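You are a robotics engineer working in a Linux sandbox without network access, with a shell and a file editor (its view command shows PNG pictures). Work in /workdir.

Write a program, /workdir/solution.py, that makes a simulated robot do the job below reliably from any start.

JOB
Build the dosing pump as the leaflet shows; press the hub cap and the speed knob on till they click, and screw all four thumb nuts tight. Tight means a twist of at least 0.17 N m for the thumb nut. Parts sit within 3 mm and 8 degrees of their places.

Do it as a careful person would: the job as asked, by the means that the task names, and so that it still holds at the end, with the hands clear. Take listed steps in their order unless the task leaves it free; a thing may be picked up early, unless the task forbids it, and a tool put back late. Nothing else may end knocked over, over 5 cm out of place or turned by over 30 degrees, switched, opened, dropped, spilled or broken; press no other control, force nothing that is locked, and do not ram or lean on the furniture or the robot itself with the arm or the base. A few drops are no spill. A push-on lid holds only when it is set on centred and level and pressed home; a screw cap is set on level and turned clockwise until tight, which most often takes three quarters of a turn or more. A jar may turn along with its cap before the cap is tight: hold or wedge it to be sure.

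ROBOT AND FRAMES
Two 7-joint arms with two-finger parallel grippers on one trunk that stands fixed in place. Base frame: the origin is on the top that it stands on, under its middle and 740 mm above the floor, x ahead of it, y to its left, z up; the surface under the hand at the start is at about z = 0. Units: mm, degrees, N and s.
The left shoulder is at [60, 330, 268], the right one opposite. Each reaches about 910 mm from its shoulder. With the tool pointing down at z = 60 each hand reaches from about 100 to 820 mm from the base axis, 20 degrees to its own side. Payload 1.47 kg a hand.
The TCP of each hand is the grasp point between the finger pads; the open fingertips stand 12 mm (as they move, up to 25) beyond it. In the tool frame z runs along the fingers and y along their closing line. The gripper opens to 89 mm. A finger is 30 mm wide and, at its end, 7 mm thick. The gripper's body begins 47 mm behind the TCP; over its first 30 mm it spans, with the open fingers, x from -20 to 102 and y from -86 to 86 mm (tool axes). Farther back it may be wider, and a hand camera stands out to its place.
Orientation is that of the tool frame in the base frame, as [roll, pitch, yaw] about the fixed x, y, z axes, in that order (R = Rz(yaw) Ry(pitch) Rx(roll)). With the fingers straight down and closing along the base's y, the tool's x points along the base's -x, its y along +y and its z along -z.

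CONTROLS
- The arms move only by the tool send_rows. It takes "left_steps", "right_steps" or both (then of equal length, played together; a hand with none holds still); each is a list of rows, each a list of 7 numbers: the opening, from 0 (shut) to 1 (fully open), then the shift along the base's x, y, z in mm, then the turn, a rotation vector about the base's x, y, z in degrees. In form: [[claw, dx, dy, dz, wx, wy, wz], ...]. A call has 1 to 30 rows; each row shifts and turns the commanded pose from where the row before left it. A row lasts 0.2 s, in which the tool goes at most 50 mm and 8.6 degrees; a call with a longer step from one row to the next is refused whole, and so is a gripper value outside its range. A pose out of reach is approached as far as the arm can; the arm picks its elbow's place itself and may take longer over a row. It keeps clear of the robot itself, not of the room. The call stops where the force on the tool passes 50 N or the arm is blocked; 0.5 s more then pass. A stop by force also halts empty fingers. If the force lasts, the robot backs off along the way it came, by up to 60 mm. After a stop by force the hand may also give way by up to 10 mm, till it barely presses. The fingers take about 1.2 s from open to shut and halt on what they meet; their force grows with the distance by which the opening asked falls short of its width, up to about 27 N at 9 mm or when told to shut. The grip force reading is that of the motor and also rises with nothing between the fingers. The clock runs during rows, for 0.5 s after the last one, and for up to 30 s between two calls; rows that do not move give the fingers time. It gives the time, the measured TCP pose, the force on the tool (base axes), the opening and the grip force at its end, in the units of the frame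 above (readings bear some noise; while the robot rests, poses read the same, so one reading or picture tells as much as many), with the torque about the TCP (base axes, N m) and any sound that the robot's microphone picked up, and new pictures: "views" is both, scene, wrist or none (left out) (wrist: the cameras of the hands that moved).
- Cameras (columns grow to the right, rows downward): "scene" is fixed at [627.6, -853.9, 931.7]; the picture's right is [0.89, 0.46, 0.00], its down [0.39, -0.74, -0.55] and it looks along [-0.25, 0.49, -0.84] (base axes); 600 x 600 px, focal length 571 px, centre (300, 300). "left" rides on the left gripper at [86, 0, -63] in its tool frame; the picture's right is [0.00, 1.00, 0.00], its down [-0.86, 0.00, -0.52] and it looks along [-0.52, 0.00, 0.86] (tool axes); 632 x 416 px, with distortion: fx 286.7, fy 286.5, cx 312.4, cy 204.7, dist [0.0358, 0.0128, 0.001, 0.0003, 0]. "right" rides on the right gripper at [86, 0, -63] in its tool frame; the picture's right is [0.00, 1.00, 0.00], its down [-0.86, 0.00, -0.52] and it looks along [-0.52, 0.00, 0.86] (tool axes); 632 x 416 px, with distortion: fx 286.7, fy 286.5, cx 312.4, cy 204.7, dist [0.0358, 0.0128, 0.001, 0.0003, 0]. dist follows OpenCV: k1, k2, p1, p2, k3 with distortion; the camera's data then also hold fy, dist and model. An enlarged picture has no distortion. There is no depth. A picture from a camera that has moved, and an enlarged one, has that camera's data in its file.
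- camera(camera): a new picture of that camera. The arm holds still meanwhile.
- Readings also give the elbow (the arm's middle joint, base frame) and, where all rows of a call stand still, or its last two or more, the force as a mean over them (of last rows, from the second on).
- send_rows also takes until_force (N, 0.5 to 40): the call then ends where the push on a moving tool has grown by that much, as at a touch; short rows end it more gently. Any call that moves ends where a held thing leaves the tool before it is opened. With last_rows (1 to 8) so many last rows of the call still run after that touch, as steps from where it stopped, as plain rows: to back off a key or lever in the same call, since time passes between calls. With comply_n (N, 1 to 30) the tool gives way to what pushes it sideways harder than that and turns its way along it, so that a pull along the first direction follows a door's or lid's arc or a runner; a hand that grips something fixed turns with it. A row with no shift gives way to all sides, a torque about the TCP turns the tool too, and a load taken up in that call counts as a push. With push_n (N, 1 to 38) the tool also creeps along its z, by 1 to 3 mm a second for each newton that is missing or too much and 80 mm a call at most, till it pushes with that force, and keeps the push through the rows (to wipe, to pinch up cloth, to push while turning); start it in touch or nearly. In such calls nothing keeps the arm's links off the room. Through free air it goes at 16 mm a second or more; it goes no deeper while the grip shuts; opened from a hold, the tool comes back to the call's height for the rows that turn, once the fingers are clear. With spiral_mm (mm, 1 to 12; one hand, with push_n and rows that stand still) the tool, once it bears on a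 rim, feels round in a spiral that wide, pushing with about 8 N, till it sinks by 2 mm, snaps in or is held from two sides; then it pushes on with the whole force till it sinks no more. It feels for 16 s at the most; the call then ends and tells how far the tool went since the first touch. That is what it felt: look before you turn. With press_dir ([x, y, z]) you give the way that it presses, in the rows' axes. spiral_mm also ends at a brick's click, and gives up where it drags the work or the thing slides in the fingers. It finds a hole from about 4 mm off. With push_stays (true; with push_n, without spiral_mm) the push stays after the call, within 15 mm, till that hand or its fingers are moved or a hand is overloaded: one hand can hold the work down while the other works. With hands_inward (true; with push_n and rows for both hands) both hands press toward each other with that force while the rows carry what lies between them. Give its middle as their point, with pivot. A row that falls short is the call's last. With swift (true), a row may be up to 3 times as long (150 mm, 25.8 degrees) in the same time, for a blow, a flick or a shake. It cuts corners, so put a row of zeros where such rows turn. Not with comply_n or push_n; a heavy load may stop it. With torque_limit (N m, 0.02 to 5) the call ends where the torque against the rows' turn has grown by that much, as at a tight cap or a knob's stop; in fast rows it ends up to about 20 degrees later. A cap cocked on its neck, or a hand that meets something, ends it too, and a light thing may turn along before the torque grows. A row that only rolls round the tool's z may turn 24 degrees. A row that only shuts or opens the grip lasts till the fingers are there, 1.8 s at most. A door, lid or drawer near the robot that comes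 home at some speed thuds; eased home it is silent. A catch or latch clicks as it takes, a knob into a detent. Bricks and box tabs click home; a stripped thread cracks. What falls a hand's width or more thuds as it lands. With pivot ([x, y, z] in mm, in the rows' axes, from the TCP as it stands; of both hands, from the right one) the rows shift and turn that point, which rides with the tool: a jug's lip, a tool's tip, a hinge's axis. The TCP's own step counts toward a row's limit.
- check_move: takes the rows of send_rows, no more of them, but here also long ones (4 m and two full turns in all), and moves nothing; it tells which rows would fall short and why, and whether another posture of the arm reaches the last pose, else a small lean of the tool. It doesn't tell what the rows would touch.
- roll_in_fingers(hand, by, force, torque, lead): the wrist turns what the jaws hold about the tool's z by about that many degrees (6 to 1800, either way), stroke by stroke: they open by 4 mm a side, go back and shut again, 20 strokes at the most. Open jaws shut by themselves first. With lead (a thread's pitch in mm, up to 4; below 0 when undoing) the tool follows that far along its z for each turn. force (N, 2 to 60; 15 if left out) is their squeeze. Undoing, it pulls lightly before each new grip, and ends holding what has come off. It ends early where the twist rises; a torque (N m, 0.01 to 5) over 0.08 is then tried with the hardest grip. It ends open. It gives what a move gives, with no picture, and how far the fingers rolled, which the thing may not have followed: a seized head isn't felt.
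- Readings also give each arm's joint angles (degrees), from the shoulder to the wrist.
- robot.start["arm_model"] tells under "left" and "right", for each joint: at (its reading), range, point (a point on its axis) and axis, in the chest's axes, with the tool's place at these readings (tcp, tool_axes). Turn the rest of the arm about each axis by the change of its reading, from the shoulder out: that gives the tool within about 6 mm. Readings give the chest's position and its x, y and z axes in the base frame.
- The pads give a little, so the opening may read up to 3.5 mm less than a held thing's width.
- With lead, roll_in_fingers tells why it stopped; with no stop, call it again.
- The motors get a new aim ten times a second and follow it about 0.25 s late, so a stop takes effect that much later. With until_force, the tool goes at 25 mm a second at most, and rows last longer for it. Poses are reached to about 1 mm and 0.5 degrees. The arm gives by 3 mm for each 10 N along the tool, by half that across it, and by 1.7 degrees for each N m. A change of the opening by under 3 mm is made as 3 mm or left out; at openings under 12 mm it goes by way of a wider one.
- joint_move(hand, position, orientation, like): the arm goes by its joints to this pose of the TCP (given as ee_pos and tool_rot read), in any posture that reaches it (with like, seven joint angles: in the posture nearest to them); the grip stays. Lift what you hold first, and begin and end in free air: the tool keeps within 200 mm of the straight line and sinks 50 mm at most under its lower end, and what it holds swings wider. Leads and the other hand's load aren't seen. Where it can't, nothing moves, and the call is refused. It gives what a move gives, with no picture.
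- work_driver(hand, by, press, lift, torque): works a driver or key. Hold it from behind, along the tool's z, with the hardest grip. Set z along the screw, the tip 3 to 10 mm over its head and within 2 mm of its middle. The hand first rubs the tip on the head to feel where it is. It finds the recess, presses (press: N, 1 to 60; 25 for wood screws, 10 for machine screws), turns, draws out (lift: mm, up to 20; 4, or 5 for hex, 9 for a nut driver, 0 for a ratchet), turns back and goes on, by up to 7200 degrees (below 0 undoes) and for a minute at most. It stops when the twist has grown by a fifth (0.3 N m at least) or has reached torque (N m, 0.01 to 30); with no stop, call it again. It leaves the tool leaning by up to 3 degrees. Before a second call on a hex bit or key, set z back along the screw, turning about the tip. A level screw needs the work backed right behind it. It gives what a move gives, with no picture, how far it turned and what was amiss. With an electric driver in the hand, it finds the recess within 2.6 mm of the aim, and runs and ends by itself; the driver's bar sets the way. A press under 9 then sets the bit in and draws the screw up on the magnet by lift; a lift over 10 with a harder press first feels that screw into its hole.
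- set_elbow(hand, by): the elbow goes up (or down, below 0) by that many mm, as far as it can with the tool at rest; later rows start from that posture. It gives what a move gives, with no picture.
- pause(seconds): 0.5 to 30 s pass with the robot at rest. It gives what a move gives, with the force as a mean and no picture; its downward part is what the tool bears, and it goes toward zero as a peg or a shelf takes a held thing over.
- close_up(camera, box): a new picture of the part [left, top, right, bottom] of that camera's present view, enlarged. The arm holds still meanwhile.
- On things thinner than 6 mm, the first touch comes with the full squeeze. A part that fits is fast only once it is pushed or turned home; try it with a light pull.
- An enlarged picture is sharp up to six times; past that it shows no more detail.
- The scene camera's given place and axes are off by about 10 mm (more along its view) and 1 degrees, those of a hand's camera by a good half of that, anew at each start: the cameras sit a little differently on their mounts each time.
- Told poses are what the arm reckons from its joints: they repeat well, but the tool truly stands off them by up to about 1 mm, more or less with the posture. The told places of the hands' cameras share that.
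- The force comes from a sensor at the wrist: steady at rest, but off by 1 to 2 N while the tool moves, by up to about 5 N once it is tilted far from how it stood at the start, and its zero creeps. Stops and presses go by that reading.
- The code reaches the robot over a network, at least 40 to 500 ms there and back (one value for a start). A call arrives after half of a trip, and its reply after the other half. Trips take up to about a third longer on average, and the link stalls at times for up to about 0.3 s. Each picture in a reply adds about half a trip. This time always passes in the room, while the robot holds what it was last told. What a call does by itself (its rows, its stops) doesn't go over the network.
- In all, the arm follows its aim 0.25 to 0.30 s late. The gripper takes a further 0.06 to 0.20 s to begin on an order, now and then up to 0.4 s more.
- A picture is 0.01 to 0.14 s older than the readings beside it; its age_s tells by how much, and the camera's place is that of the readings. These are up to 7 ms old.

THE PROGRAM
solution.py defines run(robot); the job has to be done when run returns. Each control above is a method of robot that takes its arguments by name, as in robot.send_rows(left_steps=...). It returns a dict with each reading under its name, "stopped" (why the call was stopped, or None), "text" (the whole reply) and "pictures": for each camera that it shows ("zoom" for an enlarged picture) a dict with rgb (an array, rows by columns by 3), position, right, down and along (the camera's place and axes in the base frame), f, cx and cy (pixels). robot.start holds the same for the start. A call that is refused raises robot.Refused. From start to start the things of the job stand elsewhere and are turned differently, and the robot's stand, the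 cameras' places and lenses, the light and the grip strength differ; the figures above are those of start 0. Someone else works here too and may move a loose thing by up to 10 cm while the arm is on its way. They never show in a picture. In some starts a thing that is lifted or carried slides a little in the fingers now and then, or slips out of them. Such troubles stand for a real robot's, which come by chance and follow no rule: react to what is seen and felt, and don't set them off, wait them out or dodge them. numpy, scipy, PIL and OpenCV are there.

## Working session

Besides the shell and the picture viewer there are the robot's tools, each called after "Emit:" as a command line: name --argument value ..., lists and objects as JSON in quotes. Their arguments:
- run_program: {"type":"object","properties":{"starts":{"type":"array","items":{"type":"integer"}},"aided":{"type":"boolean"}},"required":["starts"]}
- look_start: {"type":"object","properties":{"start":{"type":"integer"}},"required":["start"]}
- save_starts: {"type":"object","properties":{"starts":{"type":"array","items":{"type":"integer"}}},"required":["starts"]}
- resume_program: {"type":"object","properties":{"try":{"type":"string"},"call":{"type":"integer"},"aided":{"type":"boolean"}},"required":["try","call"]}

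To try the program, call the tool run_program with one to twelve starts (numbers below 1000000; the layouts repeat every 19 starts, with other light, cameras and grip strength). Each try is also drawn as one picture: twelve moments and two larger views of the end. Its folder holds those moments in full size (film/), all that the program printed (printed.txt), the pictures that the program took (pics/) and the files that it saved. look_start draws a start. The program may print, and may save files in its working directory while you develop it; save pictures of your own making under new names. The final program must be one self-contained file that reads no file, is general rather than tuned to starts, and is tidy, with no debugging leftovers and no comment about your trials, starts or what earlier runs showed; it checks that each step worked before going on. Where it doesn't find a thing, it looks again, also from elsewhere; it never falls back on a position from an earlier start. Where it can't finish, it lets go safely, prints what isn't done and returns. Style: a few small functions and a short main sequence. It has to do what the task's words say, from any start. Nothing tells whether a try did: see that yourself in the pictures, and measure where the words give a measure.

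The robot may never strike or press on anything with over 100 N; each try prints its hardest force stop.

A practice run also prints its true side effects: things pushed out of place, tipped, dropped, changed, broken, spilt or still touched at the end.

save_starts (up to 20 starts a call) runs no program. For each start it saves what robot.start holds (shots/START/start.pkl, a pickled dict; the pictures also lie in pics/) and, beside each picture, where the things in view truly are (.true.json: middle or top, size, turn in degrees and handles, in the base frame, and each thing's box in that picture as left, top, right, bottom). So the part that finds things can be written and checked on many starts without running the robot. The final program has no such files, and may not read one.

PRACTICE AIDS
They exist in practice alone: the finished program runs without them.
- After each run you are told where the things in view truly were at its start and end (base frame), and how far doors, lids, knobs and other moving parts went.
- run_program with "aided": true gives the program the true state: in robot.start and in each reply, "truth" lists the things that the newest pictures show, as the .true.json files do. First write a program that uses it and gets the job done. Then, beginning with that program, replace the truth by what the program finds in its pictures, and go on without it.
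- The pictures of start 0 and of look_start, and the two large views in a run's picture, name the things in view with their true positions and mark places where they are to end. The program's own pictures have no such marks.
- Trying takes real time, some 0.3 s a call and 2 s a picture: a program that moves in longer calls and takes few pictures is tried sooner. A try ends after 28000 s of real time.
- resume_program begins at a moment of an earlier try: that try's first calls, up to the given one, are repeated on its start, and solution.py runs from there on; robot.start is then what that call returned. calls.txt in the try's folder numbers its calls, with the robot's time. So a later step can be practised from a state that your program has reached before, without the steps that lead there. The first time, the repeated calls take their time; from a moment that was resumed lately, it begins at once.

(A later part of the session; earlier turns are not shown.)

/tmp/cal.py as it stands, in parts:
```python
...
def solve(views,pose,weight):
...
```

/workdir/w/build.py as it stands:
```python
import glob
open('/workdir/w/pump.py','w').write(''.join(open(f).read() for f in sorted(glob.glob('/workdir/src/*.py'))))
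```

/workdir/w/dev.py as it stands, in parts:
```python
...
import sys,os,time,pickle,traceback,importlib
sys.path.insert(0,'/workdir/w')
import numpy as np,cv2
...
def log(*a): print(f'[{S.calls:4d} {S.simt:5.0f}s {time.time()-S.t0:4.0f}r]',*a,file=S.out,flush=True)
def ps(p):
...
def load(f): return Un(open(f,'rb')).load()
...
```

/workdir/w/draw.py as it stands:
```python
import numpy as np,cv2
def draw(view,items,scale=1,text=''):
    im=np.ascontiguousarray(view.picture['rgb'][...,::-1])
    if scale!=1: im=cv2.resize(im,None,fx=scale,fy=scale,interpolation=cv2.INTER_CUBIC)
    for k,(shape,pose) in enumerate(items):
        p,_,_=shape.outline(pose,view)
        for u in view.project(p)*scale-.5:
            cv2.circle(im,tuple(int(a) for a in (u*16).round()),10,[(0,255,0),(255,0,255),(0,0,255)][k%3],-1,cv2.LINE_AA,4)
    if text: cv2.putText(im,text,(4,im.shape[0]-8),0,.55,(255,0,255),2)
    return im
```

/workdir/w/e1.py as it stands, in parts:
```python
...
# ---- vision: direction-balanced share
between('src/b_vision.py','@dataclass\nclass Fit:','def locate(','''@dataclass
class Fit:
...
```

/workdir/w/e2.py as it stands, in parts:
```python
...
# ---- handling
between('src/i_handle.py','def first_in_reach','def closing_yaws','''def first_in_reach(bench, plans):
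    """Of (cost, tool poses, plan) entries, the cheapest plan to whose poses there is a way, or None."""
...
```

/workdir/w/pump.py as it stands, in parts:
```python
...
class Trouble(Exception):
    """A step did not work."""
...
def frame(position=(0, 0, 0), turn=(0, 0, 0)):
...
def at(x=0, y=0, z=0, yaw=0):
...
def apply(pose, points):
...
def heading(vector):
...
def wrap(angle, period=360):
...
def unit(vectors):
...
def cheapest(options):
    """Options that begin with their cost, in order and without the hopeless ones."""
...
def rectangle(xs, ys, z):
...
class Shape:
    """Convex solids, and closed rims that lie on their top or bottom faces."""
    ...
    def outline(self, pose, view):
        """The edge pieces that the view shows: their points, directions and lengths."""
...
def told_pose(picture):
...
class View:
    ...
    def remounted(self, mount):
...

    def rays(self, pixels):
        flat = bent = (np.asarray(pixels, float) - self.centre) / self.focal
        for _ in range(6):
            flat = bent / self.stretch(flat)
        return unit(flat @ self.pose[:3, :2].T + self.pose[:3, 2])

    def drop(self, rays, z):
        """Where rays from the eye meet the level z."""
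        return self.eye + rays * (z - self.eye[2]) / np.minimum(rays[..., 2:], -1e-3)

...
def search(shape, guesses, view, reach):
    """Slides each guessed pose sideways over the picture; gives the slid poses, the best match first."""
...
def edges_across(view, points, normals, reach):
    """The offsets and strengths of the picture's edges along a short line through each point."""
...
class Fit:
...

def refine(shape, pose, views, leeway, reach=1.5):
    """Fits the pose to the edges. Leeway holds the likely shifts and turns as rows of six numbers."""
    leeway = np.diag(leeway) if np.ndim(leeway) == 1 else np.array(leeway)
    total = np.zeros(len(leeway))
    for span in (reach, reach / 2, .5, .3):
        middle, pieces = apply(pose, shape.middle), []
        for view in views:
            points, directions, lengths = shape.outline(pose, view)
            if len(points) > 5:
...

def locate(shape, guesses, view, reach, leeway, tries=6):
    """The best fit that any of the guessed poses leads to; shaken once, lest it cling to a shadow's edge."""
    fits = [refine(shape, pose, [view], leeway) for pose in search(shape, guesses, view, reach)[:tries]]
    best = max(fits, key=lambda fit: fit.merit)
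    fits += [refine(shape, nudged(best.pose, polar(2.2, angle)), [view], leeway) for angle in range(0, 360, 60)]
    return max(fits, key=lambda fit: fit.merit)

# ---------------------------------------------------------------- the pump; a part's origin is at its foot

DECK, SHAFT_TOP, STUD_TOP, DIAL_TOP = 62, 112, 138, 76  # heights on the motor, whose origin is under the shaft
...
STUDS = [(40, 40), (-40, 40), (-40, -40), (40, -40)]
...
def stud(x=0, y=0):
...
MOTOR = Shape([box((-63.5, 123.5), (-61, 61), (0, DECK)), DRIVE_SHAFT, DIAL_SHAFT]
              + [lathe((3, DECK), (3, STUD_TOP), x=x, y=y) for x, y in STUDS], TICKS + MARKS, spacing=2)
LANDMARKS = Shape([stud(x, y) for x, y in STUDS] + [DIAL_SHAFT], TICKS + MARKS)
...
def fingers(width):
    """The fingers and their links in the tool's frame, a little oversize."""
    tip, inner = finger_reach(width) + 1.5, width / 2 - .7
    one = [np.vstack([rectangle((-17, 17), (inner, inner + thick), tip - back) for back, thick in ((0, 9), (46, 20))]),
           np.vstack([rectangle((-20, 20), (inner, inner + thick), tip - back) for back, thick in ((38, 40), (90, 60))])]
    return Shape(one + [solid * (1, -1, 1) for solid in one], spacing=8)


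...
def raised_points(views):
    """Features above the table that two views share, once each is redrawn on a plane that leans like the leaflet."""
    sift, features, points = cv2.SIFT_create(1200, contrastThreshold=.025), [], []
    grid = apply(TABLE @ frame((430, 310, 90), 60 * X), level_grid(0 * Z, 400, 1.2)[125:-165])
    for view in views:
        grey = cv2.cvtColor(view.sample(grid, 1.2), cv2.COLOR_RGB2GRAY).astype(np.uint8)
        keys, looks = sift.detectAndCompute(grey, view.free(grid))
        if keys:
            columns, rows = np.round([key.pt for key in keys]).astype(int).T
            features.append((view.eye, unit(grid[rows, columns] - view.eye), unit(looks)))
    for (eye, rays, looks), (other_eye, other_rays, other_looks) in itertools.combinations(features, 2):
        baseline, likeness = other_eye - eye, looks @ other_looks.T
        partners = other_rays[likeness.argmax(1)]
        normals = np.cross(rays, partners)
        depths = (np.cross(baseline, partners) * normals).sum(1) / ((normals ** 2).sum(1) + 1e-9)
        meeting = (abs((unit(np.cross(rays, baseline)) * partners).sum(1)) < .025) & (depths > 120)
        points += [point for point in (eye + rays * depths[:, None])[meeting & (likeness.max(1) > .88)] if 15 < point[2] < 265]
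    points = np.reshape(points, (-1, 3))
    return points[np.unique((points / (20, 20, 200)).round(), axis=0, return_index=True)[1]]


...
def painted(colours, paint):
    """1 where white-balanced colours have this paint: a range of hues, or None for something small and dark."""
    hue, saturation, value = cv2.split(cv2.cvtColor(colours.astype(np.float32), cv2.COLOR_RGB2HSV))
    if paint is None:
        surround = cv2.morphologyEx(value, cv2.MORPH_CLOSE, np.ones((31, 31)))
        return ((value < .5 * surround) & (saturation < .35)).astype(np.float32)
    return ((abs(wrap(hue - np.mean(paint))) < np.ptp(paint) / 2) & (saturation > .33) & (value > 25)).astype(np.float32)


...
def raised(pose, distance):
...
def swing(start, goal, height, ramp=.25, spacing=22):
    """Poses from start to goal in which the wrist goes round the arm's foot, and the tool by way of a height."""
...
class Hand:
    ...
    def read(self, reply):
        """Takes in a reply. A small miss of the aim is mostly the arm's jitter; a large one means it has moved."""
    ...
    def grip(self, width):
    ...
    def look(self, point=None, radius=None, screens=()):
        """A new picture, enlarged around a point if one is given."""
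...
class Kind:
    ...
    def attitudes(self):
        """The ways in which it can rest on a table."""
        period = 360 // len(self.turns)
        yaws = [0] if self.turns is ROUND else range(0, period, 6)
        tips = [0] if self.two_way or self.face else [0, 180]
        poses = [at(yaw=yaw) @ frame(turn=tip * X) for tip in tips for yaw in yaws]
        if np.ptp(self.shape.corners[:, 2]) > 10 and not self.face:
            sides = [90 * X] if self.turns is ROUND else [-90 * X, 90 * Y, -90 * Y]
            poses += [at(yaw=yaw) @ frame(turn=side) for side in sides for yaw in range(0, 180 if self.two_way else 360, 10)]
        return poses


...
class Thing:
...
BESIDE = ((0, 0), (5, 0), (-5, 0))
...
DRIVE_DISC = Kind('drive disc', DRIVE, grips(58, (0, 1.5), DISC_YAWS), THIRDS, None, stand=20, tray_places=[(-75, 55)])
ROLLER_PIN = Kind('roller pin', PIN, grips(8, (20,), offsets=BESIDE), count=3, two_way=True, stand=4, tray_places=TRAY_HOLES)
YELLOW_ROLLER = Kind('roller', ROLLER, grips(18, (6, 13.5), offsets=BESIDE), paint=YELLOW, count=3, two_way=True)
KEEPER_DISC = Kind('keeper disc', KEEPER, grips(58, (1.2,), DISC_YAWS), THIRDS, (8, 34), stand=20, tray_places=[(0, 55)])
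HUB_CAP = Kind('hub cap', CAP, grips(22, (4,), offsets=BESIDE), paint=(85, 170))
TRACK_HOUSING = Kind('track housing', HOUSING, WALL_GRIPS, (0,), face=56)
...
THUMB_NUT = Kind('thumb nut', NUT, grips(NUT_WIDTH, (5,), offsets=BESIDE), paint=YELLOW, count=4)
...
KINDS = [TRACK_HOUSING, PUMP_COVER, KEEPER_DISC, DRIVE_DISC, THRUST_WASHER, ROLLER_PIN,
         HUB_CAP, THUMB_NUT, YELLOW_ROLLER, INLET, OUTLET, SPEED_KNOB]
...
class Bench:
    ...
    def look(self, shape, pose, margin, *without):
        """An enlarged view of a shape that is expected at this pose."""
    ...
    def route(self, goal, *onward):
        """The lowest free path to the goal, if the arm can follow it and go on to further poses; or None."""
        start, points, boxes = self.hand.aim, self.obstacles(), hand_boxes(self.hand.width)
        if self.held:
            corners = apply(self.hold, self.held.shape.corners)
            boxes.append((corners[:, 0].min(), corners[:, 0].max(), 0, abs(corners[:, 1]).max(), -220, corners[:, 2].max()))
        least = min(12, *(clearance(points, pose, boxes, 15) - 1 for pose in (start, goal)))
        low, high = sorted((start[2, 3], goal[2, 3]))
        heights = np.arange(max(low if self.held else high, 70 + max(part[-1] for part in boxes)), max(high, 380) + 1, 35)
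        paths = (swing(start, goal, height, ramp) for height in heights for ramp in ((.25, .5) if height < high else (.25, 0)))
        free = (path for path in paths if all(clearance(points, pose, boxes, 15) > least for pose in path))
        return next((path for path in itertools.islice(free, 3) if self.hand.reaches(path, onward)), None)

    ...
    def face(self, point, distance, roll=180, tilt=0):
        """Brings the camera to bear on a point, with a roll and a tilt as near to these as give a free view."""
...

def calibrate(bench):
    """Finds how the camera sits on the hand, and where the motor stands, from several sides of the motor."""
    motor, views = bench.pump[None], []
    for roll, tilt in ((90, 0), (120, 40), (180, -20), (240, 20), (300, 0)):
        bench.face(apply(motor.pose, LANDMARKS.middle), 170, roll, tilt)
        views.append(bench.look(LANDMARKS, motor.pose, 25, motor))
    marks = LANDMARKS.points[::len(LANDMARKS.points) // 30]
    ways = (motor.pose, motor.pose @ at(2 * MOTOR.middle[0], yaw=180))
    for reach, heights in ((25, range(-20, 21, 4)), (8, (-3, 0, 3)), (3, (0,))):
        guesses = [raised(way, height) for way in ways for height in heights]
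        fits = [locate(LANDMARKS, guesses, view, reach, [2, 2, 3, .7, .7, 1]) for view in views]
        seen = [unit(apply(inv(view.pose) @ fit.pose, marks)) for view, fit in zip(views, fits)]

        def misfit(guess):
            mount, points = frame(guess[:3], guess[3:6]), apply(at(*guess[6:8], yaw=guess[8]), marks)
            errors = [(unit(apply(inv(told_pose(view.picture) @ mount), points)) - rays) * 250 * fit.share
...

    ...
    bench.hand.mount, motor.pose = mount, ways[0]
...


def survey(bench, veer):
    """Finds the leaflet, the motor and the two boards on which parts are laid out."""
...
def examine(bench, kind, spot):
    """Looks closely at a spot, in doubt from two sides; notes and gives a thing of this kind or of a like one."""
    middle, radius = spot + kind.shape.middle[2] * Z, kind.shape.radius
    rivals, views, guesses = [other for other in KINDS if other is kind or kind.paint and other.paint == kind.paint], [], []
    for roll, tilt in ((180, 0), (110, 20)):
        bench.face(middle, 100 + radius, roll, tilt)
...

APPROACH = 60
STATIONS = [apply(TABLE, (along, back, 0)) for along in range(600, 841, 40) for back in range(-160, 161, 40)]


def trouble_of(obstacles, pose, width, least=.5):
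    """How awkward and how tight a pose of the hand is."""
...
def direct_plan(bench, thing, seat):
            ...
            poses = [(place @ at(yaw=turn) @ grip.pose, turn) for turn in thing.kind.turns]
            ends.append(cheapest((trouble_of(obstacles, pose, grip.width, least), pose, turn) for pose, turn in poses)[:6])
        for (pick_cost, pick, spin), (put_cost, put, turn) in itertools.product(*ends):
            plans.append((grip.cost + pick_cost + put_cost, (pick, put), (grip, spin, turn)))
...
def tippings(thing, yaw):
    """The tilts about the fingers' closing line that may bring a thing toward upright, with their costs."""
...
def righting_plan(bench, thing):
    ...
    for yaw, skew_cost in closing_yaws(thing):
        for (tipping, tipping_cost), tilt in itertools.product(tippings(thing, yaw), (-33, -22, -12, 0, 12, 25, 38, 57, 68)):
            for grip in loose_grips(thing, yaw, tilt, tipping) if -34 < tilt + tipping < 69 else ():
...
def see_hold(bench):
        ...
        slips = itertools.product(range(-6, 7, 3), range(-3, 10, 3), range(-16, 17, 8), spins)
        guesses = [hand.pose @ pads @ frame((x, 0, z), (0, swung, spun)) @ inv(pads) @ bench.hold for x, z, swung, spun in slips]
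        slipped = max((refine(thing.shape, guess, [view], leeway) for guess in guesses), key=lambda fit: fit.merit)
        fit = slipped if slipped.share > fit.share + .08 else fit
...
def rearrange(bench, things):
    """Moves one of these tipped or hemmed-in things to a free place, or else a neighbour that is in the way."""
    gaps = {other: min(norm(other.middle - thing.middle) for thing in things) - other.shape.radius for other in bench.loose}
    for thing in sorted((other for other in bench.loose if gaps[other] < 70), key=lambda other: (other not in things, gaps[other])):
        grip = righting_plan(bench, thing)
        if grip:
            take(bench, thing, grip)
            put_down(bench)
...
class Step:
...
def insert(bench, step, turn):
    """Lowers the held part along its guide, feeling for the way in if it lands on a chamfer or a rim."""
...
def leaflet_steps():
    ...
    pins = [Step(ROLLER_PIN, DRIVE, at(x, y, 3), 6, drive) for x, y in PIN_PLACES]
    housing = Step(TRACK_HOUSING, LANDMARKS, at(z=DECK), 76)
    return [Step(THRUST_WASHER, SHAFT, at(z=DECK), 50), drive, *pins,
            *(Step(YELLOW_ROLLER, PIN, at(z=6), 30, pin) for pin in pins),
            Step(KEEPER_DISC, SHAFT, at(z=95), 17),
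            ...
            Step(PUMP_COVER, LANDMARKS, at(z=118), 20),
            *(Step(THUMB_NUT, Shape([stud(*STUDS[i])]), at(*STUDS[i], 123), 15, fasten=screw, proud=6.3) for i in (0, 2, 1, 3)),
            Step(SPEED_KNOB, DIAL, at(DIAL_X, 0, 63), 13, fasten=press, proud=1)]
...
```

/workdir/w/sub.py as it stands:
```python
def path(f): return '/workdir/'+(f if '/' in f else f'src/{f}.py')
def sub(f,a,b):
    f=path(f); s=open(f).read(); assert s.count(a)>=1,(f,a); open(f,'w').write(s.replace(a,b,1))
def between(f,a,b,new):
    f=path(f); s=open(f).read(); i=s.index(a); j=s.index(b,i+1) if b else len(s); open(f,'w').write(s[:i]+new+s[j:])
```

```bash
cd /workdir; cat > /tmp/e.py <<'E'
import sys; sys.path.insert(0,'/workdir/w')
from sub import *
between('b_vision',"    def rays(","    def drop(","")
between('b_vision',"def refine(","def locate(",'''def best_change(pieces, total, span):
    """The further change of pose that lays the outline on the edges; with the outline found and that expected."""
    change = np.zeros(len(total))
    for _ in range(6):
        matrix, pull, found, expected = np.eye(len(total)), -total, 0, 0
        for rates, across, lengths, offsets, strengths, step in pieces:
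            width = max(span / 2, .7 * step)
            near = strengths * np.exp(-.5 * ((offsets - (rates @ change)[:, None]) / width) ** 2)
            aim = (near * offsets).sum(1) / (near.sum(1) + 1e-9)
            weights = near.max(1) * lengths
            found, expected = found + across.T * weights @ across, expected + across.T * lengths @ across
            matrix = matrix + rates.T * weights @ rates / width ** 2 / 8
            pull = pull + rates.T @ (aim * weights) / width ** 2 / 8
        change = np.linalg.solve(matrix, pull)
    return change, found, expected


def refine(shape, pose, views, leeway, reach=1.5):
    """Fits the pose to the edges. Leeway holds the likely shifts and turns as rows of six numbers."""
    leeway = np.diag(leeway) if np.ndim(leeway) == 1 else np.array(leeway)
    total = np.zeros(len(leeway))
    for span in (reach, reach / 2, .5, .3):
        middle, pieces = apply(pose, shape.middle), []
        for view in views:
            points, directions, lengths = shape.outline(pose, view)
            if len(points) > 5:
                normals = unit(np.cross(directions, points - view.eye))
                rates = np.c_[normals, np.radians(np.cross(points - middle, normals))] @ leeway.T
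                edges = edges_across(view, points, normals, 2 * span)
                pieces.append((rates, unit(normals @ view.pose[:3, :2]), lengths, *edges))
        if not pieces:
            return Fit(pose)
        change, found, expected = best_change(pieces, total, span)
        total, move = total + change, change @ leeway
        pose = frame(middle + move[:3], move[3:]) @ frame(-middle) @ pose
    spread = np.sqrt(abs(det(found)) / det(expected + 2 * np.eye(2)))
    return Fit(pose, found.trace() / expected.trace(), spread, expected.trace())


''')
sub('b_vision',"    return max(fits, key=lambda fit: fit.merit)\n","    return max(fits, key=lambda fit: fit.merit)\n\n")
between('h_find',"def calibrate(","def survey(",'''def fit_mount(views, fits):
    """The camera's offset on the hand and the motor's pose that agree best with the landmarks in all views."""
    marks = LANDMARKS.points[::len(LANDMARKS.points) // 30]
    seen = [unit(apply(inv(view.pose) @ fit.pose, marks)) for view, fit in zip(views, fits)]

    def poses(guess):
        return frame(guess[:3], guess[3:6]), at(*guess[6:8], yaw=guess[8])

    def misfit(guess):
        mount, motor = poses(guess)
        errors = [(unit(apply(inv(told_pose(view.picture) @ mount) @ motor, marks)) - rays) * 250 * fit.share
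                  for view, rays, fit in zip(views, seen, fits)]
        return np.r_[np.ravel(errors), guess[:6] * (.1, .1, .1, 1, 1, 1)]

    best = max(fits, key=lambda fit: fit.share).pose
    return poses(least_squares(misfit, [0] * 6 + [*best[:2, 3], heading(best[:, 0])], loss='soft_l1', f_scale=.3).x)


def calibrate(bench):
    """Finds how the camera sits on the hand, and where the motor stands, from several sides of the motor."""
    motor, views = bench.pump[None], []
    for roll, tilt in ((90, 0), (120, 40), (180, -20), (240, 20), (300, 0)):
        bench.face(apply(motor.pose, LANDMARKS.middle), 170, roll, tilt)
        views.append(bench.look(LANDMARKS, motor.pose, 25, motor))
    ways = (motor.pose, motor.pose @ at(2 * MOTOR.middle[0], yaw=180))
    for reach, heights in ((25, range(-20, 21, 4)), (8, (-3, 0, 3)), (3, (0,))):
        guesses = [raised(way, height) for way in ways for height in heights]
        fits = [locate(LANDMARKS, guesses, view, reach, [2, 2, 3, .7, .7, 1]) for view in views]
        mount, pose = fit_mount(views, fits)
        views, ways = [view.remounted(mount) for view in views], [pose]
    if np.median([fit.share for fit in fits]) < .55:
        raise Trouble('the motor was not recognised')
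    bench.hand.mount, motor.pose = mount, pose
    bench.views = [view.remounted(mount) for view in bench.views]


''')
sub('c_models',"""    one = [np.vstack([rectangle((-17, 17), (inner, inner + thick), tip - back) for back, thick in ((0, 9), (46, 20))]),
           np.vstack([rectangle((-20, 20), (inner, inner + thick), tip - back) for back, thick in ((38, 40), (90, 60))])]
""","""    one = [np.vstack([rectangle((-half, half), (inner, inner + thick), tip - back) for back, thick in sections])
           for half, sections in ((17, ((0, 9), (46, 20))), (20, ((38, 40), (90, 60))))]
""")
sub('d_survey',"""        points += [point for point in (eye + rays * depths[:, None])[meeting & (likeness.max(1) > .88)] if 15 < point[2] < 265]
""","""        shared = (eye + rays * depths[:, None])[meeting & (likeness.max(1) > .88)]
        points += [point for point in shared if 15 < point[2] < 265]
""")
sub('d_survey',"""    return ((abs(wrap(hue - np.mean(paint))) < np.ptp(paint) / 2) & (saturation > .33) & (value > 25)).astype(np.float32)
""","""    in_range = abs(wrap(hue - np.mean(paint))) < np.ptp(paint) / 2
    return (in_range & (saturation > .33) & (value > 25)).astype(np.float32)
""")
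sub('f_kinds',"""            poses += [at(yaw=yaw) @ frame(turn=side) for side in sides for yaw in range(0, 180 if self.two_way else 360, 10)]
""","""            yaws = range(0, 180 if self.two_way else 360, 10)
            poses += [at(yaw=yaw) @ frame(turn=side) for side in sides for yaw in yaws]
""")
sub('f_kinds',"offsets=BESIDE), count=3, two_way=True, stand=4,","offsets=BESIDE), count=3, two_way=True,\n                  stand=4,")
sub('f_kinds',"THIRDS, (8, 34), stand=20,","THIRDS, (8, 34),\n                   stand=20,")
sub('g_bench',"""            corners = apply(self.hold, self.held.shape.corners)
            boxes.append((corners[:, 0].min(), corners[:, 0].max(), 0, abs(corners[:, 1]).max(), -220, corners[:, 2].max()))
""","""            x, y, z = apply(self.hold, self.held.shape.corners).T
            boxes.append((x.min(), x.max(), 0, abs(y).max(), -220, z.max()))
""")
sub('g_bench',"""        heights = np.arange(max(low if self.held else high, 70 + max(part[-1] for part in boxes)), max(high, 380) + 1, 35)
        paths = (swing(start, goal, height, ramp) for height in heights for ramp in ((.25, .5) if height < high else (.25, 0)))
""","""        lowest = max(low if self.held else high, 70 + max(part[-1] for part in boxes))
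        paths = (swing(start, goal, height, ramp) for height in np.arange(lowest, max(high, 380) + 1, 35)
                 for ramp in (.25, .5 if height < high else 0))
""")
sub('h_find',"""    middle, radius = spot + kind.shape.middle[2] * Z, kind.shape.radius
    rivals, views, guesses = [other for other in KINDS if other is kind or kind.paint and other.paint == kind.paint], [], []
""","""    middle, radius, views, guesses = spot + kind.shape.middle[2] * Z, kind.shape.radius, [], []
    rivals = [other for other in KINDS if other is kind or kind.paint and other.paint == kind.paint]
""")
sub('i_handle',"""            ends.append(cheapest((trouble_of(obstacles, pose, grip.width, least), pose, turn) for pose, turn in poses)[:6])
""","""            judged = [(trouble_of(obstacles, pose, grip.width, least), pose, turn) for pose, turn in poses]
            ends.append(cheapest(judged)[:6])
""")
sub('i_handle',"itertools.product(tippings(thing, yaw), (-33, -22, -12, 0, 12, 25, 38, 57, 68))","itertools.product(tippings(thing, yaw), TILTS)")
sub('i_handle',"APPROACH = 60\n","APPROACH = 60\nTILTS = (-33, -22, -12, 0, 12, 25, 38, 57, 68)\n")
sub('i_handle',"@ inv(pads) @ bench.hold for x, z, swung, spun in slips]","@ inv(pads) @ bench.hold\n                   for x, z, swung, spun in slips]")
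sub('i_handle',"""    gaps = {other: min(norm(other.middle - thing.middle) for thing in things) - other.shape.radius for other in bench.loose}
    for thing in sorted((other for other in bench.loose if gaps[other] < 70), key=lambda other: (other not in things, gaps[other])):
""","""    gaps = {other: min(norm(other.middle - thing.middle) for thing in things) - other.shape.radius
            for other in bench.loose}
    near = [other for other in bench.loose if gaps[other] < 70]
    for thing in sorted(near, key=lambda other: (other not in things, gaps[other])):
""")
sub('j_build',"""    housing = Step(TRACK_HOUSING, LANDMARKS, at(z=DECK), 76)
""","""    housing = Step(TRACK_HOUSING, LANDMARKS, at(z=DECK), 76)
    crosswise = STUDS[::2] + STUDS[1::2]
""")
sub('j_build',"*(Step(THUMB_NUT, Shape([stud(*STUDS[i])]), at(*STUDS[i], 123), 15, fasten=screw, proud=6.3) for i in (0, 2, 1, 3)),","*(Step(THUMB_NUT, Shape([stud(x, y)]), at(x, y, 123), 15, fasten=screw, proud=6.3) for x, y in crosswise),")
E
python3 /tmp/e.py; python3 w/build.py; awk 'length>120{print FILENAME": "FNR": "length}' w/pump.py; grep -n -B3 -A1 "^# -----" w/pump.py | cut -c1-80 | head -70
cat > /tmp/eq.py <<'E'
import sys,glob,re; sys.path.insert(0,'/workdir/w')
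import dev, pump as N, pump_058 as O, numpy as np
for w in (0,30,88): assert np.allclose(N.fingers(w).corners,O.fingers(w).corners)
for a,b in zip(N.STEPS,O.STEPS): assert np.allclose(a.seat,b.seat) and np.allclose(a.guide.corners,b.guide.corners) and a.entry==b.entry and a.proud==b.proud
for a,b in zip(N.KINDS,O.KINDS): assert np.allclose(a.attitudes(),b.attitudes()) and (a.stand,a.count,a.paint,a.two_way,a.tray_places)==(b.stand,b.count,b.paint,b.two_way,b.tray_places)
d='/workdir/runs/058_start267'; L=open(d+'/log.txt').read()
m=re.search(r'large MOTOR \(([-\d.]+),([-\d.]+),[-\d.]+ y([-\d.]+)',L); pose=N.at(float(m[1]),float(m[2]),0,float(m[3]))
for M in (N,O):
    views=[dev.load(f)[0] for f in sorted(glob.glob(d+'/view*.pkl'))[7:12]]
    class B: pass
    b=B(); b.pump={None:M.Thing(M.MOTOR,pose)}; b.face=lambda *a:None; it=iter(views); b.look=lambda *a:next(it); b.hand=B(); b.views=[]
    M.calibrate(b); print(b.hand.mount[:3,3],dev.ps(b.pump[None].pose))
print(re.search('calibrated.*',L)[0])
v=[dev.load(f)[0] for f in sorted(glob.glob(d+'/view*.pkl'))[:7]]
print(np.allclose(N.raised_points(v),O.raised_points(v)))
c=v[0].picture['rgb'].astype(float); print(np.array_equal(N.painted(c,(30,75)),O.painted(c,(30,75))))
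E
python3 /tmp/eq.py
```

```text
28-    """The hand has no free way to where it should go."""
29-
30-
31:# ---------------------------------------------------------------- poses (4 x
32-
--
86-    return sorted((option for option in options if option[0] < 40), key=lambd
87-
88-
89:# ---------------------------------------------------------------- shapes
90-
--
192-        return nudged(pose, (place[2] - self.foot(pose)) * Z)
193-
194-
195:# ---------------------------------------------------------------- seeing
196-
--
379-    return max(fits, key=lambda fit: fit.merit)
380-
381-
382:# ---------------------------------------------------------------- the pump;
383-
--
446-LEAFLET = Shape([np.vstack([rectangle((-212, 212), (0, 160), 0), rectangle((
447-
448-
449:# ---------------------------------------------------------------- the robot
450-
--
474-    return Shape(one + [solid * (1, -1, 1) for solid in one], spacing=8)
475-
476-
477:# ---------------------------------------------------------------- finding t
478-
--
572-    return peaks(all_edges - norm(straight, axis=2), grid, .005, 20)
573-
574-
575:# ---------------------------------------------------------------- the hand
576-
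--
850-    robot.send_rows(left_steps=rows)
851-
852-
853:# ---------------------------------------------------------------- the kinds
854-
--
937-         HUB_CAP, THUMB_NUT, YELLOW_ROLLER, INLET, OUTLET, SPEED_KNOB]
938-
939-
940:# ---------------------------------------------------------------- the bench
941-
--
1030-        self.travel(pose for _, pose in cheapest(judged)[:12])
1031-
1032-
1033:# ---------------------------------------------------------------- taking s
1034-
--
1229-    raise Trouble('the table could not be made out')
1230-
1231-
1232:# ---------------------------------------------------------------- picking 
1233-
--
1480-        put_down(bench)
1481-
1482-
1483:# ---------------------------------------------------------------- building
[-5.54 -3.05  9.55] (327.4,-342.2,0.0 y80.6 l0.0)
[-5.53 -3.05  9.56] (327.4,-342.2,0.0 y80.6 l0.0)
calibrated [-5.53 -3.04  9.56] [-0.05  0.02  0.63] motor (327.4,-342.2,0.0 y80.6 l0.0) centre [ 332.32 -312.58   69.  ]
True
True
```

```bash
cd /workdir; cp w/pump.py solution.py; cp w/pump.py w/pump_059.py; python3 -c "import solution; print(len(solution.STEPS))"; rm -rf __pycache__
```

```text
19
```

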